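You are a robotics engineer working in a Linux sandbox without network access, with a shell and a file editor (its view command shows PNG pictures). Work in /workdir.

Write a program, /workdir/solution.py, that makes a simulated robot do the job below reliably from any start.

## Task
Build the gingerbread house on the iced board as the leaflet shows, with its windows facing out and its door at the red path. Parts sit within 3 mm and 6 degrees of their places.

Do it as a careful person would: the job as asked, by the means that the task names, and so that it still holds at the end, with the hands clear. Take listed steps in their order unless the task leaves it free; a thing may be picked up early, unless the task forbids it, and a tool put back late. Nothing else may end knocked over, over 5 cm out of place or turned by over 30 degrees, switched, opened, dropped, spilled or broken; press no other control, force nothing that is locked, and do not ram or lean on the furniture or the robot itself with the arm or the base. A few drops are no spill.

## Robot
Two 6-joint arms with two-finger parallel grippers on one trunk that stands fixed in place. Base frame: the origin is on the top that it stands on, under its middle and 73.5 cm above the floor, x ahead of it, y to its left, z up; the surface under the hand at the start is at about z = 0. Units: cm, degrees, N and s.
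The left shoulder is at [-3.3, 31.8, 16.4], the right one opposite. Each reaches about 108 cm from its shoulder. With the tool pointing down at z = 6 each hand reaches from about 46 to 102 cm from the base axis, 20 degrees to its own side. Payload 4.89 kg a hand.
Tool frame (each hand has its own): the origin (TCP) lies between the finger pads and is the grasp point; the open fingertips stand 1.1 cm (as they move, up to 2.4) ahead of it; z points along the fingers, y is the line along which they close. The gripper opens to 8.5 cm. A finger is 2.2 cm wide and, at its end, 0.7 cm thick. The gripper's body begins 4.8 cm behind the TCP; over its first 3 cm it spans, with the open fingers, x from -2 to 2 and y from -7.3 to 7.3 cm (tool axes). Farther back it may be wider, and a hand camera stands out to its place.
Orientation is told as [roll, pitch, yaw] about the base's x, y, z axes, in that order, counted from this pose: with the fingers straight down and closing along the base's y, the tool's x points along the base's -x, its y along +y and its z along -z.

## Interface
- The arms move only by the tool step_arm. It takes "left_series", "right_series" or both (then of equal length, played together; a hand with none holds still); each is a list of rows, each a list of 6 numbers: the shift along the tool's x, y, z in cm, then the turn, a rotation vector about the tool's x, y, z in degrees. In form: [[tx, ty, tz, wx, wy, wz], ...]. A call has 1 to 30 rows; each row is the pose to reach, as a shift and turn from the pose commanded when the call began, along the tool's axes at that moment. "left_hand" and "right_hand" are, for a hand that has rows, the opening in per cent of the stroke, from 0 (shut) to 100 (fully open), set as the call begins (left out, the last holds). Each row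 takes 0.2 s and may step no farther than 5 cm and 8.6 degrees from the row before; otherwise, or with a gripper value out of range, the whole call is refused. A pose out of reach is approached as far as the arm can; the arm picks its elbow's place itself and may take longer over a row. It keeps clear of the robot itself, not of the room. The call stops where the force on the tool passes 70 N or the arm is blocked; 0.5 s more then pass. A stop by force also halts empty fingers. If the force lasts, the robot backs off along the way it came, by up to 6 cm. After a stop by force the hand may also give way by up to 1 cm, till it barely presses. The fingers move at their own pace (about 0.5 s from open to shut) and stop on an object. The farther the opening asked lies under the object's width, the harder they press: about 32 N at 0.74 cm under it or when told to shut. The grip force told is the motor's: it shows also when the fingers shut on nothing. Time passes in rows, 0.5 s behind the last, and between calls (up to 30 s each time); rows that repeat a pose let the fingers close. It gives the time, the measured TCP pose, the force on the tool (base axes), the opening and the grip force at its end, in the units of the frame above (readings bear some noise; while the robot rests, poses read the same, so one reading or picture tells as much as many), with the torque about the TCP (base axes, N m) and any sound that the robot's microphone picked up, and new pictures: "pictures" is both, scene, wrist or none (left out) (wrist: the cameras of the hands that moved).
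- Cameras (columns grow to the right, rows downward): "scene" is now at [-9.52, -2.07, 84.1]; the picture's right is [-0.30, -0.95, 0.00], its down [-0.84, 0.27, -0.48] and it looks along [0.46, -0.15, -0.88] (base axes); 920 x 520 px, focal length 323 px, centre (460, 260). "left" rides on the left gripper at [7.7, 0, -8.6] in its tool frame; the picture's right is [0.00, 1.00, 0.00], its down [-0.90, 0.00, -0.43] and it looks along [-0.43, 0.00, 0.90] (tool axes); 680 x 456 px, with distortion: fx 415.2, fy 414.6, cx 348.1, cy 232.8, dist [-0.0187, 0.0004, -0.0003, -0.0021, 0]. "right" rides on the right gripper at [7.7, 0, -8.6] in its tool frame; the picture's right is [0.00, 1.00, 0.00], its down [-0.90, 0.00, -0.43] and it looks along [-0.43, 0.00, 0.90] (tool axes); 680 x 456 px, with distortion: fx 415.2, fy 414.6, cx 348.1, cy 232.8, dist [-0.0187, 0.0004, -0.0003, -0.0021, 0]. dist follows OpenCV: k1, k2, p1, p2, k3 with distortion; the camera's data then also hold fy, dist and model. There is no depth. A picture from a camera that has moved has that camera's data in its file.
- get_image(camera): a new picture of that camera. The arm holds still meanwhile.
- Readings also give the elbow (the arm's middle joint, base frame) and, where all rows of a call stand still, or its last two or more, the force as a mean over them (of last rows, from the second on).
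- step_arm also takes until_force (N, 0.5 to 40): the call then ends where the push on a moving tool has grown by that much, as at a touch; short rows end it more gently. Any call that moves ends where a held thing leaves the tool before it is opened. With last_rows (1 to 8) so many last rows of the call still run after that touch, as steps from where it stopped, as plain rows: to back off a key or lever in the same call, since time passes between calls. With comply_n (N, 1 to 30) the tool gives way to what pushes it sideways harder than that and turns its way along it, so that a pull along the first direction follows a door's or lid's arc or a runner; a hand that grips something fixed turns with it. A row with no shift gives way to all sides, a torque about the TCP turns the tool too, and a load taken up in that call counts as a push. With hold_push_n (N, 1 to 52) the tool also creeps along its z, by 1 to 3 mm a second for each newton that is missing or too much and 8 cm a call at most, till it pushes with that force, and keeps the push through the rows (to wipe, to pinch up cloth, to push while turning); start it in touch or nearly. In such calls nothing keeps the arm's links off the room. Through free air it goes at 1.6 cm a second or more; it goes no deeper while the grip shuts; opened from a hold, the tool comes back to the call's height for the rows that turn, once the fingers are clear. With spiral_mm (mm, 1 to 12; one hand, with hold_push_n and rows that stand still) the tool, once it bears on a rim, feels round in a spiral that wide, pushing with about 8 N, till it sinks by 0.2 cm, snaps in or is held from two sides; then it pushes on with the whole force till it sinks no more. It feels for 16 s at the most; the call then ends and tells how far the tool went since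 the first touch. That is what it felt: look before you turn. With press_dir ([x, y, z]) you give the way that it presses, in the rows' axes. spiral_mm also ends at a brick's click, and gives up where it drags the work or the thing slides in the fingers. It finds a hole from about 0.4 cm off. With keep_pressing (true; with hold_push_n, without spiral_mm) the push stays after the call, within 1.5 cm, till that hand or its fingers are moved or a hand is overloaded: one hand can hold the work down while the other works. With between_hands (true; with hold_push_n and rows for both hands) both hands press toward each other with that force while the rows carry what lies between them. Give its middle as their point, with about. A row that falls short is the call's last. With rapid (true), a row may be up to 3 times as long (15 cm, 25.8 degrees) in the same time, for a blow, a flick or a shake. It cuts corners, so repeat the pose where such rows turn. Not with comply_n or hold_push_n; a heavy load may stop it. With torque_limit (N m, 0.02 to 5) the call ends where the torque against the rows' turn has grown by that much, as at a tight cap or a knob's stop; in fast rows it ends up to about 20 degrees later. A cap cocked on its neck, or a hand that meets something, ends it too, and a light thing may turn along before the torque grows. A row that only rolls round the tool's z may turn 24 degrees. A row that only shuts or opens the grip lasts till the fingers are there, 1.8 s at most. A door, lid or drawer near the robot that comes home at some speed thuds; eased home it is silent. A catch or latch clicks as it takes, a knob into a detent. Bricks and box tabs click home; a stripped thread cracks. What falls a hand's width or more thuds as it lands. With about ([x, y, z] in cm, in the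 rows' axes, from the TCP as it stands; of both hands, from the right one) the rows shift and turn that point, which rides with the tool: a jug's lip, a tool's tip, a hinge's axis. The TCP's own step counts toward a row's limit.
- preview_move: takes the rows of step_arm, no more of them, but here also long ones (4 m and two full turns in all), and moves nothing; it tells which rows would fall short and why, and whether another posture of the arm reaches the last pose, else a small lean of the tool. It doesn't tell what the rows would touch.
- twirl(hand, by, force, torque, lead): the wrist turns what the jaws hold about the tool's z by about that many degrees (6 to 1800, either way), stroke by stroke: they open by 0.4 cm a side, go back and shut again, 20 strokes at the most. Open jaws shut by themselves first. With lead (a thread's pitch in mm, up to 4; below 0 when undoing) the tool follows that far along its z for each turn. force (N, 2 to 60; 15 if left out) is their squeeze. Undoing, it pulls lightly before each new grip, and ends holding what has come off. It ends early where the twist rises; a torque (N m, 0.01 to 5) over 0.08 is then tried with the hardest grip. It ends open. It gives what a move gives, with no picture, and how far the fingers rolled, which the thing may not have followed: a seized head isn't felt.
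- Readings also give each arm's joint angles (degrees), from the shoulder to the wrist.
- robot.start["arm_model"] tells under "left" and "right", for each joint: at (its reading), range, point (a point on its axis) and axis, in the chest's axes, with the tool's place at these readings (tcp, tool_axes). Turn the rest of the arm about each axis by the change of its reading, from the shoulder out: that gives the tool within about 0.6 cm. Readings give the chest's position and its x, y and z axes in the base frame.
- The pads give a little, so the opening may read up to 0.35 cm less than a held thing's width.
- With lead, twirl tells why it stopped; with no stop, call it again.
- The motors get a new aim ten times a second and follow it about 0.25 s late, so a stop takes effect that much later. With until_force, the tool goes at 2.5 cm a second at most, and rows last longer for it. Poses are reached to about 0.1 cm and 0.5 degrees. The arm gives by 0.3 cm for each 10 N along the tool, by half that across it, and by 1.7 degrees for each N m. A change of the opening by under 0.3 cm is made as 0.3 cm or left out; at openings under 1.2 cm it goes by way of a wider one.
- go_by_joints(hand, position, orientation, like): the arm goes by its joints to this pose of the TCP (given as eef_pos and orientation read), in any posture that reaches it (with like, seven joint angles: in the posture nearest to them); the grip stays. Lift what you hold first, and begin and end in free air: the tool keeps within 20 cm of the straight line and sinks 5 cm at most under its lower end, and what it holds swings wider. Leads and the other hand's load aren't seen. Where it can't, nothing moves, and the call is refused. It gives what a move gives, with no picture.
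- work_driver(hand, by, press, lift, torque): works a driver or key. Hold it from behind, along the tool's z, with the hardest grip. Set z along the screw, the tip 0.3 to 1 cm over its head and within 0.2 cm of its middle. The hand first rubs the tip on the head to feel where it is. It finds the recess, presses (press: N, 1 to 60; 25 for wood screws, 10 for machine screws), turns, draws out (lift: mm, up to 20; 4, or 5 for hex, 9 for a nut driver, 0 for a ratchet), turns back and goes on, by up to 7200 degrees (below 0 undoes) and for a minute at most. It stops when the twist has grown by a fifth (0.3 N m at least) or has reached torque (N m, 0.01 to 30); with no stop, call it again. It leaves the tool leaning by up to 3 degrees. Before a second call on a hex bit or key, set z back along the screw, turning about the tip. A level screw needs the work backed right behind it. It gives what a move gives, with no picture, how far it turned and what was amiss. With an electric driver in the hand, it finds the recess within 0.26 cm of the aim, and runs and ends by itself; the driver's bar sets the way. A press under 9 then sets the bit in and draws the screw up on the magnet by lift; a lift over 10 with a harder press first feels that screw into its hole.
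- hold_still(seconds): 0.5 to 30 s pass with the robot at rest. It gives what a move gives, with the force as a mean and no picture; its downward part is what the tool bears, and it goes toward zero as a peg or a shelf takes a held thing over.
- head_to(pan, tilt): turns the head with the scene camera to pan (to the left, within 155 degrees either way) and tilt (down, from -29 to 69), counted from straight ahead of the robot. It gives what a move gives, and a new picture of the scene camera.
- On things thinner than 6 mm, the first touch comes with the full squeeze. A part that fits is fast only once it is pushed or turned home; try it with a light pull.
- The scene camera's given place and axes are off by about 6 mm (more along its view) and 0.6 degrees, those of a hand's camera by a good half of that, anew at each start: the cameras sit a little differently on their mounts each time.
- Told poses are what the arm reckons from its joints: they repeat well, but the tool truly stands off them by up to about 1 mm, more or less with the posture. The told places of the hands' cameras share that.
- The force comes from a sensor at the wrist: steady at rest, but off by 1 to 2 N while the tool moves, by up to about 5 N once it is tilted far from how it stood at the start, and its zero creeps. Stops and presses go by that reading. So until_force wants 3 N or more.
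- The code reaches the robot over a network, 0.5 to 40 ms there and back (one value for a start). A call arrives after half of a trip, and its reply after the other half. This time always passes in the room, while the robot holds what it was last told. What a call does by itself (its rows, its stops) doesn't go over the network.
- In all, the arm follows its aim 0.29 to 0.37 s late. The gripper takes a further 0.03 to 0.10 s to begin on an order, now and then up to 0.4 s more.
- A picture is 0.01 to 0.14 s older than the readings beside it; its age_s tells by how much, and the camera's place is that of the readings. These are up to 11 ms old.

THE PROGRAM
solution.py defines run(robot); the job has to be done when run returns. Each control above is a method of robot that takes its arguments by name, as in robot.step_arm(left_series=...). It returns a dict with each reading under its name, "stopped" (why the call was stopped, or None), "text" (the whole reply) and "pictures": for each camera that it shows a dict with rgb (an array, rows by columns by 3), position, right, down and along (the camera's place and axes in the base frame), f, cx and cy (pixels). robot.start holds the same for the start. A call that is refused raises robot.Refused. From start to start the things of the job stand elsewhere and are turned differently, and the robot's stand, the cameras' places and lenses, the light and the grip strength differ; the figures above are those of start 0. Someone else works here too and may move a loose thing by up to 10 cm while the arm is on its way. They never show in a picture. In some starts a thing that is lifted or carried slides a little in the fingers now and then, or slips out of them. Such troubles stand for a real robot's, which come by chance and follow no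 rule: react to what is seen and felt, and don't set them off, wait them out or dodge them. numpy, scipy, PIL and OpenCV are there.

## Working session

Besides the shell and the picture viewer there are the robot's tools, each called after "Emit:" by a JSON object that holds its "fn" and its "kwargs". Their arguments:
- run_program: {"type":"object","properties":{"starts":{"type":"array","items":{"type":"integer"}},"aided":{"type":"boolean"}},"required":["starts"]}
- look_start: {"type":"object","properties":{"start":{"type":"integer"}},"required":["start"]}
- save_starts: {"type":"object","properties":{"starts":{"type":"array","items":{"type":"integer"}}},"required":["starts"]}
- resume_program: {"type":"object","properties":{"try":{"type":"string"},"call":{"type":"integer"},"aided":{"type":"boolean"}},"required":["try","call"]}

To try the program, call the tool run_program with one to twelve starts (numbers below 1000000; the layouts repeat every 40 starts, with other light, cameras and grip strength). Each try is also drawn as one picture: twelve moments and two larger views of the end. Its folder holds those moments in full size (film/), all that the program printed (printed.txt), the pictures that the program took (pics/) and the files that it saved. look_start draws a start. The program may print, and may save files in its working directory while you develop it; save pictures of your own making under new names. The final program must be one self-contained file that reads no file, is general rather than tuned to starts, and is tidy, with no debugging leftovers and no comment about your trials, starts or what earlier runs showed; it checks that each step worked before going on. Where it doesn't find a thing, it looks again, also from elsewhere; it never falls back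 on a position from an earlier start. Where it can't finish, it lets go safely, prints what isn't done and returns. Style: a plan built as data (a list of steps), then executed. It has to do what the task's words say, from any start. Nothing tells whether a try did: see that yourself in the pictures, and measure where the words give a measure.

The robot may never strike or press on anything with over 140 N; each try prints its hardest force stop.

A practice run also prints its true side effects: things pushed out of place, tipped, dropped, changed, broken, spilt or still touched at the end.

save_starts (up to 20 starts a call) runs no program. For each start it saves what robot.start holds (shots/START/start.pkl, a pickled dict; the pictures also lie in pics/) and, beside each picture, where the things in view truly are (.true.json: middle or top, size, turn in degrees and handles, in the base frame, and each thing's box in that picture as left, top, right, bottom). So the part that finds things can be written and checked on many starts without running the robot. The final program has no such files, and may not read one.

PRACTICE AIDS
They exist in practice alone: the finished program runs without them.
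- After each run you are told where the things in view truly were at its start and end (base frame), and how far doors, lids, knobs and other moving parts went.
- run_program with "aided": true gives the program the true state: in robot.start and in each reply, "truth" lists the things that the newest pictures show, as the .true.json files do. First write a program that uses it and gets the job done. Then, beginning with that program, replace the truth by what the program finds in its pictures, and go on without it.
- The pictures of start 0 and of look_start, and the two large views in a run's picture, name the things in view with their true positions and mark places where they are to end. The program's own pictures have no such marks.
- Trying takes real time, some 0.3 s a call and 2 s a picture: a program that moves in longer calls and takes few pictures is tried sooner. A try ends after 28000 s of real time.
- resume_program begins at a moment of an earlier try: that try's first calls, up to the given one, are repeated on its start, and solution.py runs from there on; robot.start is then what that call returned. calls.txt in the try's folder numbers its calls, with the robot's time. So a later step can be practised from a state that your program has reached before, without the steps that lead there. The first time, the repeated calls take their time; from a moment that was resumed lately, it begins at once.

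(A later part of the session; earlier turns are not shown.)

```bash
cd /workdir && ls && wc -l src/*.py solution.py && cat dev/mk.sh && cat dev/tail.py
```

```text
dev
pics
runs
shots
solution.py
src
start0
   139 src/a_geometry.py
   188 src/b_kit.py
   508 src/c_vision.py
   287 src/d_motion.py
   158 src/e_plan.py
   204 src/f_site.py
   268 src/g_scout.py
   396 src/h_builder.py
  2258 solution.py
  4406 total
#!/bin/sh
cd /workdir; cat src/*.py "$@" > solution.py && python -c "import solution" && wc -l solution.py


# ---- dev logging
import pickle, time, traceback, io
np.set_printoptions(precision=2, suppress=True, linewidth=200)
LOG, TXT, CALLS, B = [], [], [0], []
NAME = {WALL: 'gingerbread wall', BOARD: 'iced stone board', DOOR_GABLE: 'door gable', WINDOW_GABLE: 'window gable', ROOF: 'gingerbread roof',
        WAFER: 'pink ridge wafer', CHIMNEY: 'red chimney', TREE: 'biscuit tree', LOLLIPOP: 'orange lollipop', LEAFLET: 'gingerbread leaflet',
        PLATE_RACK: 'plate rack', TREE_RACK: 'tree rack'}
STACK = []
def note(*a, loud=False):
    s = f"[{CALLS[0]} {B[0].link.state['clock']:.0f}s] " + ' '.join(str(x) for x in a); TXT.append('  ' * len(STACK) + s)
    if loud: print(s)
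def brief(x):
    if isinstance(x, np.ndarray) and x.shape == (4, 4): return f"<{x[0,3]:.2f},{x[1,3]:.2f},{x[2,3]:.2f} h{heading(x):.1f} t{np.degrees(np.arccos(np.clip(abs(x[2,2]),0,1))):.1f}>"
    if isinstance(x, Thing): return NAME[x.shape].split()[-1] + ('' if x in B[0].site.things else brief(x.pose))
    if isinstance(x, Grasp): return f"grasp{x.grip.width}{brief(x.place)}"
    if isinstance(x, Grip): return ''
    if isinstance(x, Shape): return NAME.get(x, 'whole')
    if isinstance(x, Arm): return x.side
    if isinstance(x, (Kind, Step)): return x.name
    if isinstance(x, Move): return f"Move({x.cost:.2f} {x.arm.side} {brief(x.part)} {brief(x.part.pose)} {brief(x.grasp)} to {brief(x.goal)})"
    if isinstance(x, Fit): return f"Fit({x.values} share {x.share:.2f} n{x.count})"
    if isinstance(x, (Picture, Region)): return ''
    if isinstance(x, (tuple, list)): return '(' + ' '.join(brief(y) for y in x) + ')' if len(x) < 7 else '..'
    if isinstance(x, np.ndarray) and x.size > 8: return '..'
    if isinstance(x, float): return f'{x:.2f}'
    return str(x)
def spy(owner, name, head=True, nargs=9):
    g = globals(); f = g[name] if owner is None else getattr(owner, name)
    def w(*a, **k):
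        args = ' '.join(brief(x) for x in a[0 if owner is None else 1:][:nargs]); t = time.process_time()
        if head: note(name, args)
        STACK.append(name)
        try: r = f(*a, **k)
        except Setback as e:
            STACK.pop()
            if not getattr(e, 'told', 0): e.told = 1; note('SETBACK in', name, e)
            raise
        STACK.pop()
        if r is not None or not head: note(name, '' if head else args, '->', brief(r), f'cpu{time.process_time()-t:.1f}' if time.process_time() - t > 1 else '')
        return r
    g.__setitem__(name, w) if owner is None else setattr(owner, name, w)
for n in ('find_bench', 'calibrate', 'relocate', 'retrieve', 'inspect'): spy(Scout, n)
for n in [k for k in vars(Builder) if callable(getattr(Builder, k)) and k not in ('lower', 'pictures', 'check_hold', 'close_in', 'perform', 'poise')]: spy(Builder, n)
spy(Builder, 'lower', False); spy(Planner, 'choose', False); spy(Site, 'seek', False, 0)
spy(None, 'identify', False, 2); spy(None, 'fit_held', False, 0); spy(None, 'trace', False, 0); spy(Site, 'sits', False, 2); spy(None, 'fit_views', False, 1); spy(Site, 'measure', False, 2)
_fv = fit_views; _raw = _fv.__closure__[[c for c in _fv.__code__.co_freevars].index('f')].cell_contents
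def fit_views(*a, **k): return (_raw if STACK and STACK[-1] in ('identify', 'fit_held', 'seek', 'measure') else _fv)(*a, **k)
_call = Link.call
def call(self, control, **k):
    r = _call(self, control, **k); CALLS[0] += 1; b = B[0]
    side = 'left' if 'left_series' in k else 'right' if 'right_series' in k else None
    if side and (r['stopped'] or 'out of reach' in r['text'] or 'until_force' in k or side + '_hand' in k and len(k[side + '_series']) <= 2):
        note('  .', side, 'w', r[side + '_grip_width'], 'f', r[side + '_finger_force'], 'F', r[side + '_contact_force'], 'z', r[side + '_eef_pos'][2], (r['stopped'] or '')[:70], 'OUT OF REACH' if 'out of reach' in r['text'] else '')
    for line in r['text'].split('\n'):
        if 'sound' in line.lower() or 'heard' in line.lower(): note('  SOUND', line[:100])
    st = {n: v for n, v in r.items() if n != 'pictures'}
    LOG.append(dict(call=CALLS[0], stack=list(STACK), side=side, args={n: v for n, v in k.items() if 'series' not in n}, state=st,
                    pics={c: {n: (v if n != 'rgb' else cv2.imencode('.png', np.asarray(v))[1]) for n, v in p.items()} for c, p in r['pictures'].items()},
                    mounts={a.side: a.mount for a in b.arms}, tints={a.side: a.table[1] for a in b.arms}, bench=b.site.bench,
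                    things=[(NAME[t.shape], t.pose, t.holder.side if isinstance(t.holder, Arm) else NAME[t.holder.shape] if t.holder else None) for t in b.site.things], lost=[i for i, t in enumerate(b.site.things) if t.lost]))
    if r.get('truth') and side:
        T = r['truth']['things'] if isinstance(r['truth'], dict) else r['truth']
        for part in b.site.on([a for a in b.arms if a.side == side][0]):
            c = corners(part.shape); mid = apply(part.pose, (c.min(0) + c.max(0)) / 2)
            near = [t for t in T if t['name'] == NAME[part.shape]]
            if near:
                t = min(near, key=lambda t: np.linalg.norm(t['centre'] - mid))
                note('  TRUE held off (tool)', (t['centre'] - mid) @ part.holder.tool[:3, :3], 'yaw', t['yaw'], 'tilt', t['tilt'], 'vs', brief(part.pose))
    return r
Link.call = call
def truths():
    T = B[0].link.state.get('truth') or []
    return T['things'] if isinstance(T, dict) else T
def mid_of(part, place=None):
    c = corners(part.shape); return apply(part.pose if place is None else place, (c.min(0) + c.max(0)) / 2)
_note = Scout.note
def noted(self, part, place, pictures):
    _note(self, part, place, pictures); near = [t for t in truths() if t['name'] == NAME[part.shape]]
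    t = min(near, key=lambda t: np.linalg.norm(t['centre'] - mid_of(part, place))) if near else None
    note('NOTED', brief(part), brief(place), part.step.name if part.step else f'askew {part.askew} depth {part.depth}', t and (t['centre'] - mid_of(part, place), t['yaw'], t['tilt']))
Scout.note = noted
def verdict(b):
    if 'truth' not in b.link.state or not b.site.all(BOARD): return
    seen = {}
    for p in range(2):
        b.link.call('head_to', pan=-25 - 10 * p, tilt=58)
        for t in truths(): seen[t['name'], tuple(t['centre'])] = t
    for e in LOG[::-1]:
        T = e['state'].get('truth') or []
        for t in T['things'] if isinstance(T, dict) else T:
            if t['name'] not in [k[0] for k in seen] or t['name'].split()[-1] in ('wall', 'tree') and sum(k[0] == t['name'] for k in seen) < 2 and all(np.linalg.norm(np.subtract(k[1], t['centre'])) > 3 for k in seen if k[0] == t['name']): seen[t['name'], tuple(t['centre'])] = t
    tb = [t for t in seen.values() if 'board' in t['name']][0]; P = shift(*tb['centre'][:2]) @ turn(Z, heading(b.board.pose)); bad = []
    for st in PLAN:
        seat = P @ st.seats[0]; m = mid_of(Thing(st.kind.shape, seat)); c = [t for t in seen.values() if t['name'] == NAME[st.kind.shape]]
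        t = min(c, key=lambda t: np.linalg.norm(t['centre'] - m)); d = np.linalg.norm(t['centre'] - m); dt = abs(t['tilt'] - 40 * (st.kind is ROOFS))
        dy = abs((t['yaw'] - heading(seat) + st.kind.shape.period / 2) % st.kind.shape.period - st.kind.shape.period / 2) * (st.kind is not LOLLIPOPS)
        if d > .3 or dt > 6 or dy > 6: bad.append(f'{st.name} off {d:.2f} tilt {dt} yaw {dy:.0f}')
    print('VERDICT', bad or 'OK'); note('VERDICT', str(bad or 'OK'))
_init = Scout.__init__
def init(self, robot): B[:] = [self]; _init(self, robot)
Scout.__init__ = init
_run = run
def run(robot):
    try: _run(robot); verdict(B[0])
    except Exception as e: print(traceback.format_exc()[-700:] if not isinstance(e, Setback) else '')
    finally:
        print('calls', CALLS[0], 'clock', B[0].link.state['clock'], 'cpu', round(time.process_time()))
        open('trace.txt', 'w').write('\n'.join(TXT)); pickle.dump(LOG, open('log.pkl', 'wb'))
```

```bash
cd /workdir && cat src/h_builder.py
```

```text
# ------------------------------------------------------------------ planning

BACK_OFF = 7.5                      # from a grasp to where the hand looks at it
HOVER = 3.0                         # from a seat's mouth to where the part waits over it


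@dataclass
class Move:
    """One way to carry a part to a new place."""
    cost: float
    part: Thing
    arm: Arm
    grasp: Grasp
    goal: Thing


class Planner(Scout):
    """Chooses the arm, the grasp and the place for each move."""

    def __init__(self, robot):
        super().__init__(robot)
        self.failures = Counter()       # of each (arm, grasp)

    def options(self, part, spot, grasps):
        """The cost of each (arm, grasp) that can take the part from this spot or leave it there."""
        found = {}
        for arm in self.arms:
            space = self.space(arm, part)
            for grip, group in groupby(grasps, lambda grasp: grasp.grip) if arm.calibrated or not spot.depth else ():
                group = list(group)
                tools = spot.pose @ np.array([grasp.place for grasp in group])
                gaps, home = np.full(len(tools), 9.0), arm.linkage.joints(tools)
                stations = [(tools @ shift(z=-back), grip.opening) for back in np.linspace(0, BACK_OFF, 4)]
                stations += [(pose(out * spot.way_out) @ tools, grip.width) for out in np.linspace(0, spot.depth + HOVER, 4)]
                for poses, width in stations:
                    good = gaps > 0
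                    if good.any():
                        joints = arm.linkage.joints(poses)
                        gaps[good] = np.minimum(gaps[good], space.gap(joints[good], width))
                        gaps[~(np.abs(joints - home).max(1) < 40)] = -1
                costs = np.interp(gaps, (0, 0.3, 1), (5, 2, 0)) + np.maximum(0, 45 - home[:, 2]) / 15
                found.update({(arm, grasp): cost + grasp.cost / 2 + self.failures[arm, grasp]
                              for grasp, cost, gap in zip(group, costs, gaps) if gap > 0})
        return found

    def carry(self, part, takes, goal, leaves):
        """The cheapest way for one hand to bring the part to the goal, as a list of one move; empty if there is none."""
        moves = []
        for arm, grasp in takes.keys() & leaves.keys():
            first, last = arm.linkage.joints([part.pose @ grasp.place, goal.pose @ grasp.place])
            effort = self.effort(arm, first) + np.abs(last - first).max() / 200
            moves.append(Move(takes[arm, grasp] + leaves[arm, grasp] + effort, part, arm, grasp, goal))
        return sorted(moves, key=lambda move: move.cost)[:1]

    def relay(self, part, takes, goal, leaves):
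        """Two moves by which one hand lifts the part and the other takes it over; empty if there are none."""
        def hand(grasp):
            stations = np.array([grasp.place @ shift(z=-back) for back in (0, 2.5, 5)])
            return carried(stations, hand_balls(grasp.grip.opening)).reshape(1, -1, 4)

        pairs = sorted(((takes[first] + leaves[second], first, second) for first, second in product(takes, leaves)
                        if first[0] is not second[0]), key=lambda pair: pair[0])
        gaps = [ball_gap(hand(first[1]), hand(second[1]))[0] for _, first, second in pairs[:1500]]
        pairs = sorted(((cost + 2 * max(0, 2.5 - gap), first, second) for (cost, first, second), gap in zip(pairs, gaps)
                        if gap > 1), key=lambda pair: pair[0])
        for cost, first, second in pairs[:40:2]:
            place = self.meeting(part, first, second)
            if place is not None:
                return [Move(cost, part, *first, part.at(place)), Move(0, part, *second, goal)]
        return []

    def meeting(self, part, *hands):
        """A low pose of the part, over a clear spot, in which both of these (arm, grasp) can hold it; else None."""
        lean = Rotation.align_vectors([-Z], [sum(grasp.place[:3, 2] for _, grasp in hands) + 1e-3])[0].as_matrix()
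        frame = pose(axes=lean) @ pose(-corners(part.shape).mean(0))
        spots = np.array(list(product(range(14, 50, 8), range(-36, 24, 8), (8, 13, 19, 26))))
        places = np.array([pose(spot) @ turn(Z, yaw) @ frame for spot, yaw in product(spots, range(0, 360, 30))])
        gaps = block_gap(carried(places, load_balls(part.shape, np.eye(4))), self.space(hands[0][0], part).blocks) - 1
        for (arm, grasp), back in product(hands, (0, BACK_OFF)):
            places, gaps = places[gaps > 1], gaps[gaps > 1]
            joints = arm.linkage.joints(places @ grasp.place @ shift(z=-back))
            gaps = np.minimum(gaps, self.space(arm, part).gap(joints, grasp.grip.opening))
        places, gaps = places[gaps > 1], gaps[gaps > 1]
        for index in np.argsort(places[:, 2, 3] - 2 * np.minimum(gaps, 3)):
            first, second = (arm.body(arm.linkage.joints(places[index] @ grasp.place))[None] for arm, grasp in hands)
            links = first.shape[1] - len(hand_balls(0))
            if min(ball_gap(first[:, :links], second), ball_gap(second[:, :links], first))[0] > 3.5:
                return places[index]
        return None

    def stops(self, part):
        """Where the part could be set down on its way: in a rack, or on a clear spot of the table near the board."""
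        if part.kind.rest is None:
            return self.site.slots(part)
        spots = Region(self.site.bench, (-8, -36), (52, 10)).grid(3)
        points = np.c_[spots, np.zeros(len(spots))][:, None]
        reach = np.linalg.norm(corners(part.shape), axis=1).max()
        blocks = [(low - 9 * Z, high + 9 * Z, frame, 1) for low, high, frame, _ in self.space(self.arms[0], part).blocks]
        robot = np.vstack([self.space(arm).rest for arm in self.arms])
        spots = spots[(block_gap(points + [0, 0, 8, 0], blocks) > reach + 1.5) & (ball_gap(points, robot) > reach + 6)
                      & (spots[:, 0] > 12)]
        order = np.argsort(np.linalg.norm(spots - (part.middle + self.board.middle) / 2, axis=1))
        return [part.at(pose(spot) @ turn(Z, yaw) @ part.kind.rest) for spot in spots[order][:45:3] for yaw in range(0, 360, 45)]

    def choose(self, step):
        """The moves that bring a part into this step's seat, or else to a stop from which that can be done."""
        kind = step.kind
        parts = [part for part in self.site.all(kind.shape) if part.step is None]
        parts = [part for part in parts if part.askew] or parts
        takes = [(part, self.options(part, part, kind.grasps + kind.rescues)) for part in parts]
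        ends = {part: [(seat, self.options(part, seat, kind.grasps)) for seat in self.site.seats(step)] for part in parts}
        for way in (self.carry, self.relay):
            plans = [way(part, first, *end) for part, first in takes for end in ends[part]]
            if any(plans):
                return min(filter(None, plans), key=lambda moves: moves[0].cost)
            for part, first in takes:
                onward = set().union(*(leaves for _, leaves in ends[part]))
                for stop in self.stops(part) if first else ():
                    last = self.options(part, stop, kind.grasps + kind.rescues * (not stop.depth))
                    moves = way(part, first, stop, last) if onward & last.keys() else []
                    if moves:
                        return moves
        raise Setback(f"found no way to reach the {kind.name}")

    def leeway(self, arm, part, spot):
        """The least room round the hand as it leaves the part there, as that truly sits in the fingers."""
        tools = [spot.pose @ inverse(part.place) @ shift(z=-back) for back in np.linspace(0, BACK_OFF, 4)]
        return self.space(arm, part).gap(arm.linkage.joints(tools), part.grasp.grip.opening).min()

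    def watch_room(self, arm, part, goal):
        """The free arm's room while this one sets its part in."""
        tool, space = goal @ inverse(part.place), self.space(self.other(arm))
        space.rest = np.vstack([MAST, *map(arm.body, arm.linkage.joints([arm.tool, tool, tool @ shift(z=-BACK_OFF)]))])
        space.rest[len(MAST):, 3] += 0.6
        return space

    def lookouts(self, arm, part, space):
        """Poses from which the free hand's camera shows how the held part sits in the fingers, the best first."""
        watcher = self.other(arm)
        others, pinch, options = self.site.scene(part) + arm.cover(), arm.tool @ shift(z=PINCH), []
        known = np.eye(3) + 0.1 * insight(arm.view_from(arm.tool), part.shape, part.pose, pinch, self.site.scene(part))
        for distance in (22, 30, 40):
            for effort, view in self.views(watcher, [part.middle - Z], distance, (-15, -30, -45), space):
                gain = insight(watcher.view_from(view), part.shape, part.pose, pinch, others)
                doubt = np.linalg.eigvalsh(known + gain)[0] ** -0.5
                options += [(doubt + 0.02 * effort, view)] * int(gain.trace() > 2)
        return [view for _, view in sorted(options, key=lambda option: option[0])]


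# ------------------------------------------------------------------ building

NUDGES = [(0, 0), (0, 0), (0.12, 0), (-0.12, 0), (0, 0.12), (0, -0.12), (0.25, 0), (-0.25, 0), (0, 0.25), (0, -0.25)]
GOES = 12                           # at one step, before giving up
TOUCH = 3.5                         # the force that counts as a touch


class Builder(Planner):
    """Takes parts and sets them in."""

    def sight(self, picture, part):
        """Brings the part's pose up to date; tells whether the picture shows it."""
        if isinstance(part.holder, Arm):
            picture.cover = picture.cover + part.holder.cover()
            self.gauge(part.holder, part, [picture])
        elif part.askew:
            part.pictures = part.pictures[-4:] + [picture]
            place, _ = self.site.measure(part.pictures, part, (0.2, 0.2, 0.2, 2, 2, 2), (0.3, 0.8))
            part.put(place)
            part.lost = self.site.measure([picture], part, (0.1, 0.1, 0.1, 1, 1, 1), (0.25,))[1] < 0.25
            return not part.lost
        elif part.holder is not None:
            if not self.site.refind(picture, part.holder):
                self.relocate(part.holder)
                return False
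            place, share = self.site.measure([picture], part, (0.15, 0.05, 0.02, 0.4, 0.1, 0.4), (0.25,))
            if share > 0.42:
                part.put(place)
        elif not self.site.refind(picture, part):
            self.relocate(part)
            return False
        return True

    def close_in(self, arm, part, grasp):
        """Brings the open fingers round the part, looking again at each stage; False if it has moved."""
        picture = self.travel(arm, part.pose @ grasp.place @ shift(z=-BACK_OFF), grasp.grip.opening)
        for back, leeway, pace in ((3.6, 1.5, 1.0), (0, 0.3, 0.3), (0, 0.4, 0.2)):
            before, last = part.pose, pace < 0.3
            if not self.sight(picture, part) or (part.offset(before) > (leeway, 12)).any():
                return False
            if not arm.follow(arm.line(part.pose @ grasp.place @ shift(z=-back), pace), look=not last, until_force=4):
                arm.back_off(5)
                part.lost = part.askew
                raise Setback(f"the hand touched something on its way to the {part.kind.name}")
            picture = None if last else arm.picture()
        return True

    def take(self, arm, part, grasp):
        """Grips the part and lifts it, or takes it over from the other hand; False if it has moved."""
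        grip, giver = grasp.grip, part.holder
        if not self.close_in(arm, part, grasp):
            return False
        for squeeze in grip.squeezes:
            arm.grip(max(grip.width + 0.4, 1.3))
            arm.grip(grip.width - squeeze)
            if arm.reading("finger_force") >= grip.hold:
                break
        else:
            self.let_go(arm, grip)
            part.lost = not isinstance(giver, Arm)
            raise Setback(f"the fingers found no hold on the {part.kind.name}")
        off = to_row(inverse(arm.tool) @ part.pose @ grasp.place) * grip.play
        lift = (part.depth + HOVER) * part.way_out
        home, before = copy(part), part.grasp
        part.go(part.at(from_row(off) @ inverse(grasp.place), arm))
        part.grasp = grasp
        if isinstance(giver, Arm):
            self.let_go(giver, before.grip)
        else:
            part.home = home
            arm.follow(arm.line(pose(lift) @ arm.tool, 0.6))
        self.check_hold(arm, part)
        return True

    def check_hold(self, arm, part):
        if not arm.holds(part.grasp.grip):
            raise Setback(f"the {part.kind.name} slipped out of the fingers")

    def gauge(self, arm, part, pictures, least=0.0):
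        """Follows any slide of the held part in the fingers that the pictures show to be larger than the least."""
        pinch, others = arm.tool @ shift(z=PINCH), self.site.scene(part)
        pinch = pinch @ turn(Y, np.degrees(np.arctan2(-pinch[2, 0], -pinch[2, 2])))         # its z points downhill
        if part.shape in SMALL:
            place, share = trace(part.shape, pictures, part.pose, pinch, (0.7, 0, 1.6, 0, 14, 0), others)
        else:
            place, share = fit_held(part.shape, pictures, part.pose, pinch, part.grasp.grip, others)
        moved = apply(place, corners(part.shape)) - apply(part.pose, corners(part.shape))
        if share > 0.45 and np.linalg.norm(moved, axis=1).max() > least:
            part.put(place)

    def post_watcher(self, arm, part, goal):
        """Brings the free hand to where it sees the held part; gives that arm, or None if it cannot."""
        watcher, space = self.other(arm), self.watch_room(arm, part, goal)
        for view in self.lookouts(arm, part, space)[:9:2]:
            with suppress(Setback):
                watcher.trail = self.drive(watcher, watcher.linkage.joints(view)[0], STROKE, True, space)
                return watcher
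        return None

    def pictures(self, arm, watcher, holder):
        """What the watching hand's camera shows, if there is one, and the working hand's."""
        if watcher is None:
            return [arm.picture()]
        picture = watcher.picture()
        picture.cover = picture.cover + arm.cover()
        return [self.site.aligned(picture, holder), arm.picture()]

    def let_go(self, arm, grip):
        """Opens the fingers by stages, so that the part is not jolted, and draws the hand back."""
        for width in (grip.width - 0.2, grip.width + 0.15) if grip is CANDY else ():
            arm.grip(width)
        arm.grip(min(grip.width + 1.4, STROKE))
        arm.back_off(BACK_OFF)

    def lower(self, arm, part, goal, way, heights):
        """Lowers the part through these heights over the goal, up to a touch; gives the height that is left."""
        if not arm.follow([pose(height * way) @ goal @ inverse(part.place) for height in heights], until_force=TOUCH):
            self.check_hold(arm, part)
            arm.follow([pose(0.12 * way) @ arm.tool] * 2)
        return (part.pose[:3, 3] - goal[:3, 3]) @ way

    def lay_down(self, arm, part, spot):
        self.travel(arm, shift(z=HOVER) @ spot.pose @ inverse(part.place))
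        self.check_hold(arm, part)
        self.lower(arm, part, spot.pose, Z, creep(0.0))
        part.go(spot)
        part.lost = spot.askew
        self.let_go(arm, part.grasp.grip)

    def hover(self, arm, part, seat):
        """Brings the part over its seat, and makes sure where that is."""
        for _ in range(3):
            before = seat.pose
            picture = self.travel(arm, before @ shift(z=seat.depth + HOVER) @ inverse(part.place))
            self.check_hold(arm, part)
            if self.site.refind(picture, seat.holder) and apart(before, seat.pose)[0] < 0.6:
                return
        raise Setback(f"the {part.kind.name}'s seat is out of sight")

    def set_in(self, arm, part, seat):
        """Sets the held part into its seat on the board or in a rack, feeling for the way in; gives pictures of it."""
        self.hover(arm, part, seat)
        goal, grip, top = seat.pose, part.grasp.grip, seat.depth + HOVER
        watcher, height, heights = self.post_watcher(arm, part, goal), top, creep(seat.depth)
        along = unit(np.cross(arm.tool[:3, 1], seat.way_out))
        for attempt, nudge in enumerate(NUDGES):
            if watcher or attempt >= 2 or grip is not FACES:        # its own camera sees a plate only edge-on
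                self.gauge(arm, part, self.pictures(arm, watcher, seat.holder), 0.2 * (not attempt or not watcher))
            self.check_hold(arm, part)
            if seat.holder is self.board and self.leeway(arm, part, seat) < -0.6:
                self.poise(arm, part, goal, top)
                raise Setback(f"the {part.kind.name} has turned too far in the fingers")
            aim = pose(nudge @ np.array([along, np.cross(along, seat.way_out)])) @ goal
            self.poise(arm, part, aim, height)
            left = self.lower(arm, part, aim, seat.way_out, heights[heights < height])
            self.check_hold(arm, part)
            if left < 0.3 or attempt >= 2 and left < seat.depth - 0.4:
                break
            height = top if left > seat.depth - 0.2 and (attempt == 0 or part.shape in SMALL) else min(left + 0.45, top)
            self.poise(arm, part, aim, height)
        else:
            self.poise(arm, part, aim, top)
            raise Setback(f"the {part.kind.name} does not go in")
        if grip is CANDY and any(nudge):    # it stands only with its ball right over the hole
            self.poise(arm, part, goal, left)
        part.go(seat)
        self.let_go(arm, grip)
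        return self.pictures(arm, watcher, seat.holder)

    def poise(self, arm, part, aim, height):
        arm.follow(arm.line(aim @ shift(z=height) @ inverse(part.place), 0.3))

    def deliver(self, arm, part, goal):
        """Leaves the held part at the goal, and sees whether it sits there."""
        if goal.holder is None:
            self.lay_down(arm, part, goal)
        else:
            pictures = self.set_in(arm, part, goal)
            self.note(part, part.pose, pictures) if self.site.sits(pictures, part) else part.mislay()

    def clear_hands(self):
        """Puts back what the hands hold; what has slipped out counts as lost."""
        for arm in self.arms:
            part = self.load(arm)
            if part is None:
                continue
            if not arm.holds(part.grasp.grip):
                part.mislay()
                arm.follow(arm.line(shift(z=8) @ arm.tool, 1.0))
                continue
            stops = self.stops(part) if part.kind.rest is not None or part.grasp in part.kind.grasps else []
            stops = [stop for stop in stops if self.leeway(arm, part, stop) > 0.3]
            self.deliver(arm, part, min(stops[:24], key=lambda stop: part.offset(stop.pose)[1], default=part.home))

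    def perform(self, moves):
        for move in moves:
            self.failures[move.arm, move.grasp] += 1
            taken = self.take(move.arm, move.part, move.grasp)
            if taken and move is moves[-1]:
                self.deliver(move.arm, move.part, move.goal)
            elif taken:
                self.travel(move.arm, move.goal.pose @ inverse(move.part.place))
            self.failures[move.arm, move.grasp] -= 1
            if not taken:
                return

    def do(self, step):
        """Has one go at a step of the plan; after the last one, looks the house over."""
        try:
            self.clear_hands()
            self.prepare()
            if step in self.site.undone()[:1]:
                self.perform(self.choose(step))
            if not self.site.undone():
                self.inspect()
        except Setback as setback:
            print(f"{step.name}: {setback}.")

    def withdraw(self):
        """Empties the hands and moves them clear."""
        for action in [self.clear_hands] + [partial(self.make_room, arm) for arm in self.arms]:
            try:
                action()
            except Setback as setback:
                print(f"While withdrawing: {setback}.")


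def creep(depth):
    """Heights by which to lower a part into a seat that deep: slowly at the seat's mouth and near its floor."""
    heights = [depth + HOVER]
    while heights[-1] > 0:
        slow = abs(heights[-1] - depth) < 0.45 or heights[-1] < 1.1
        heights.append(max(heights[-1] - (0.07 if slow else 0.2), 0))
    return np.array(heights)


def run(robot):
    builder, goes = Builder(robot), Counter()
    while undone := builder.site.undone():
        goes[undone[0]] += 1
        if goes[undone[0]] > GOES:
            print(f"Not done: {', '.join(step.name for step in undone)}.")
            break
        builder.do(undone[0])
    builder.withdraw()
```

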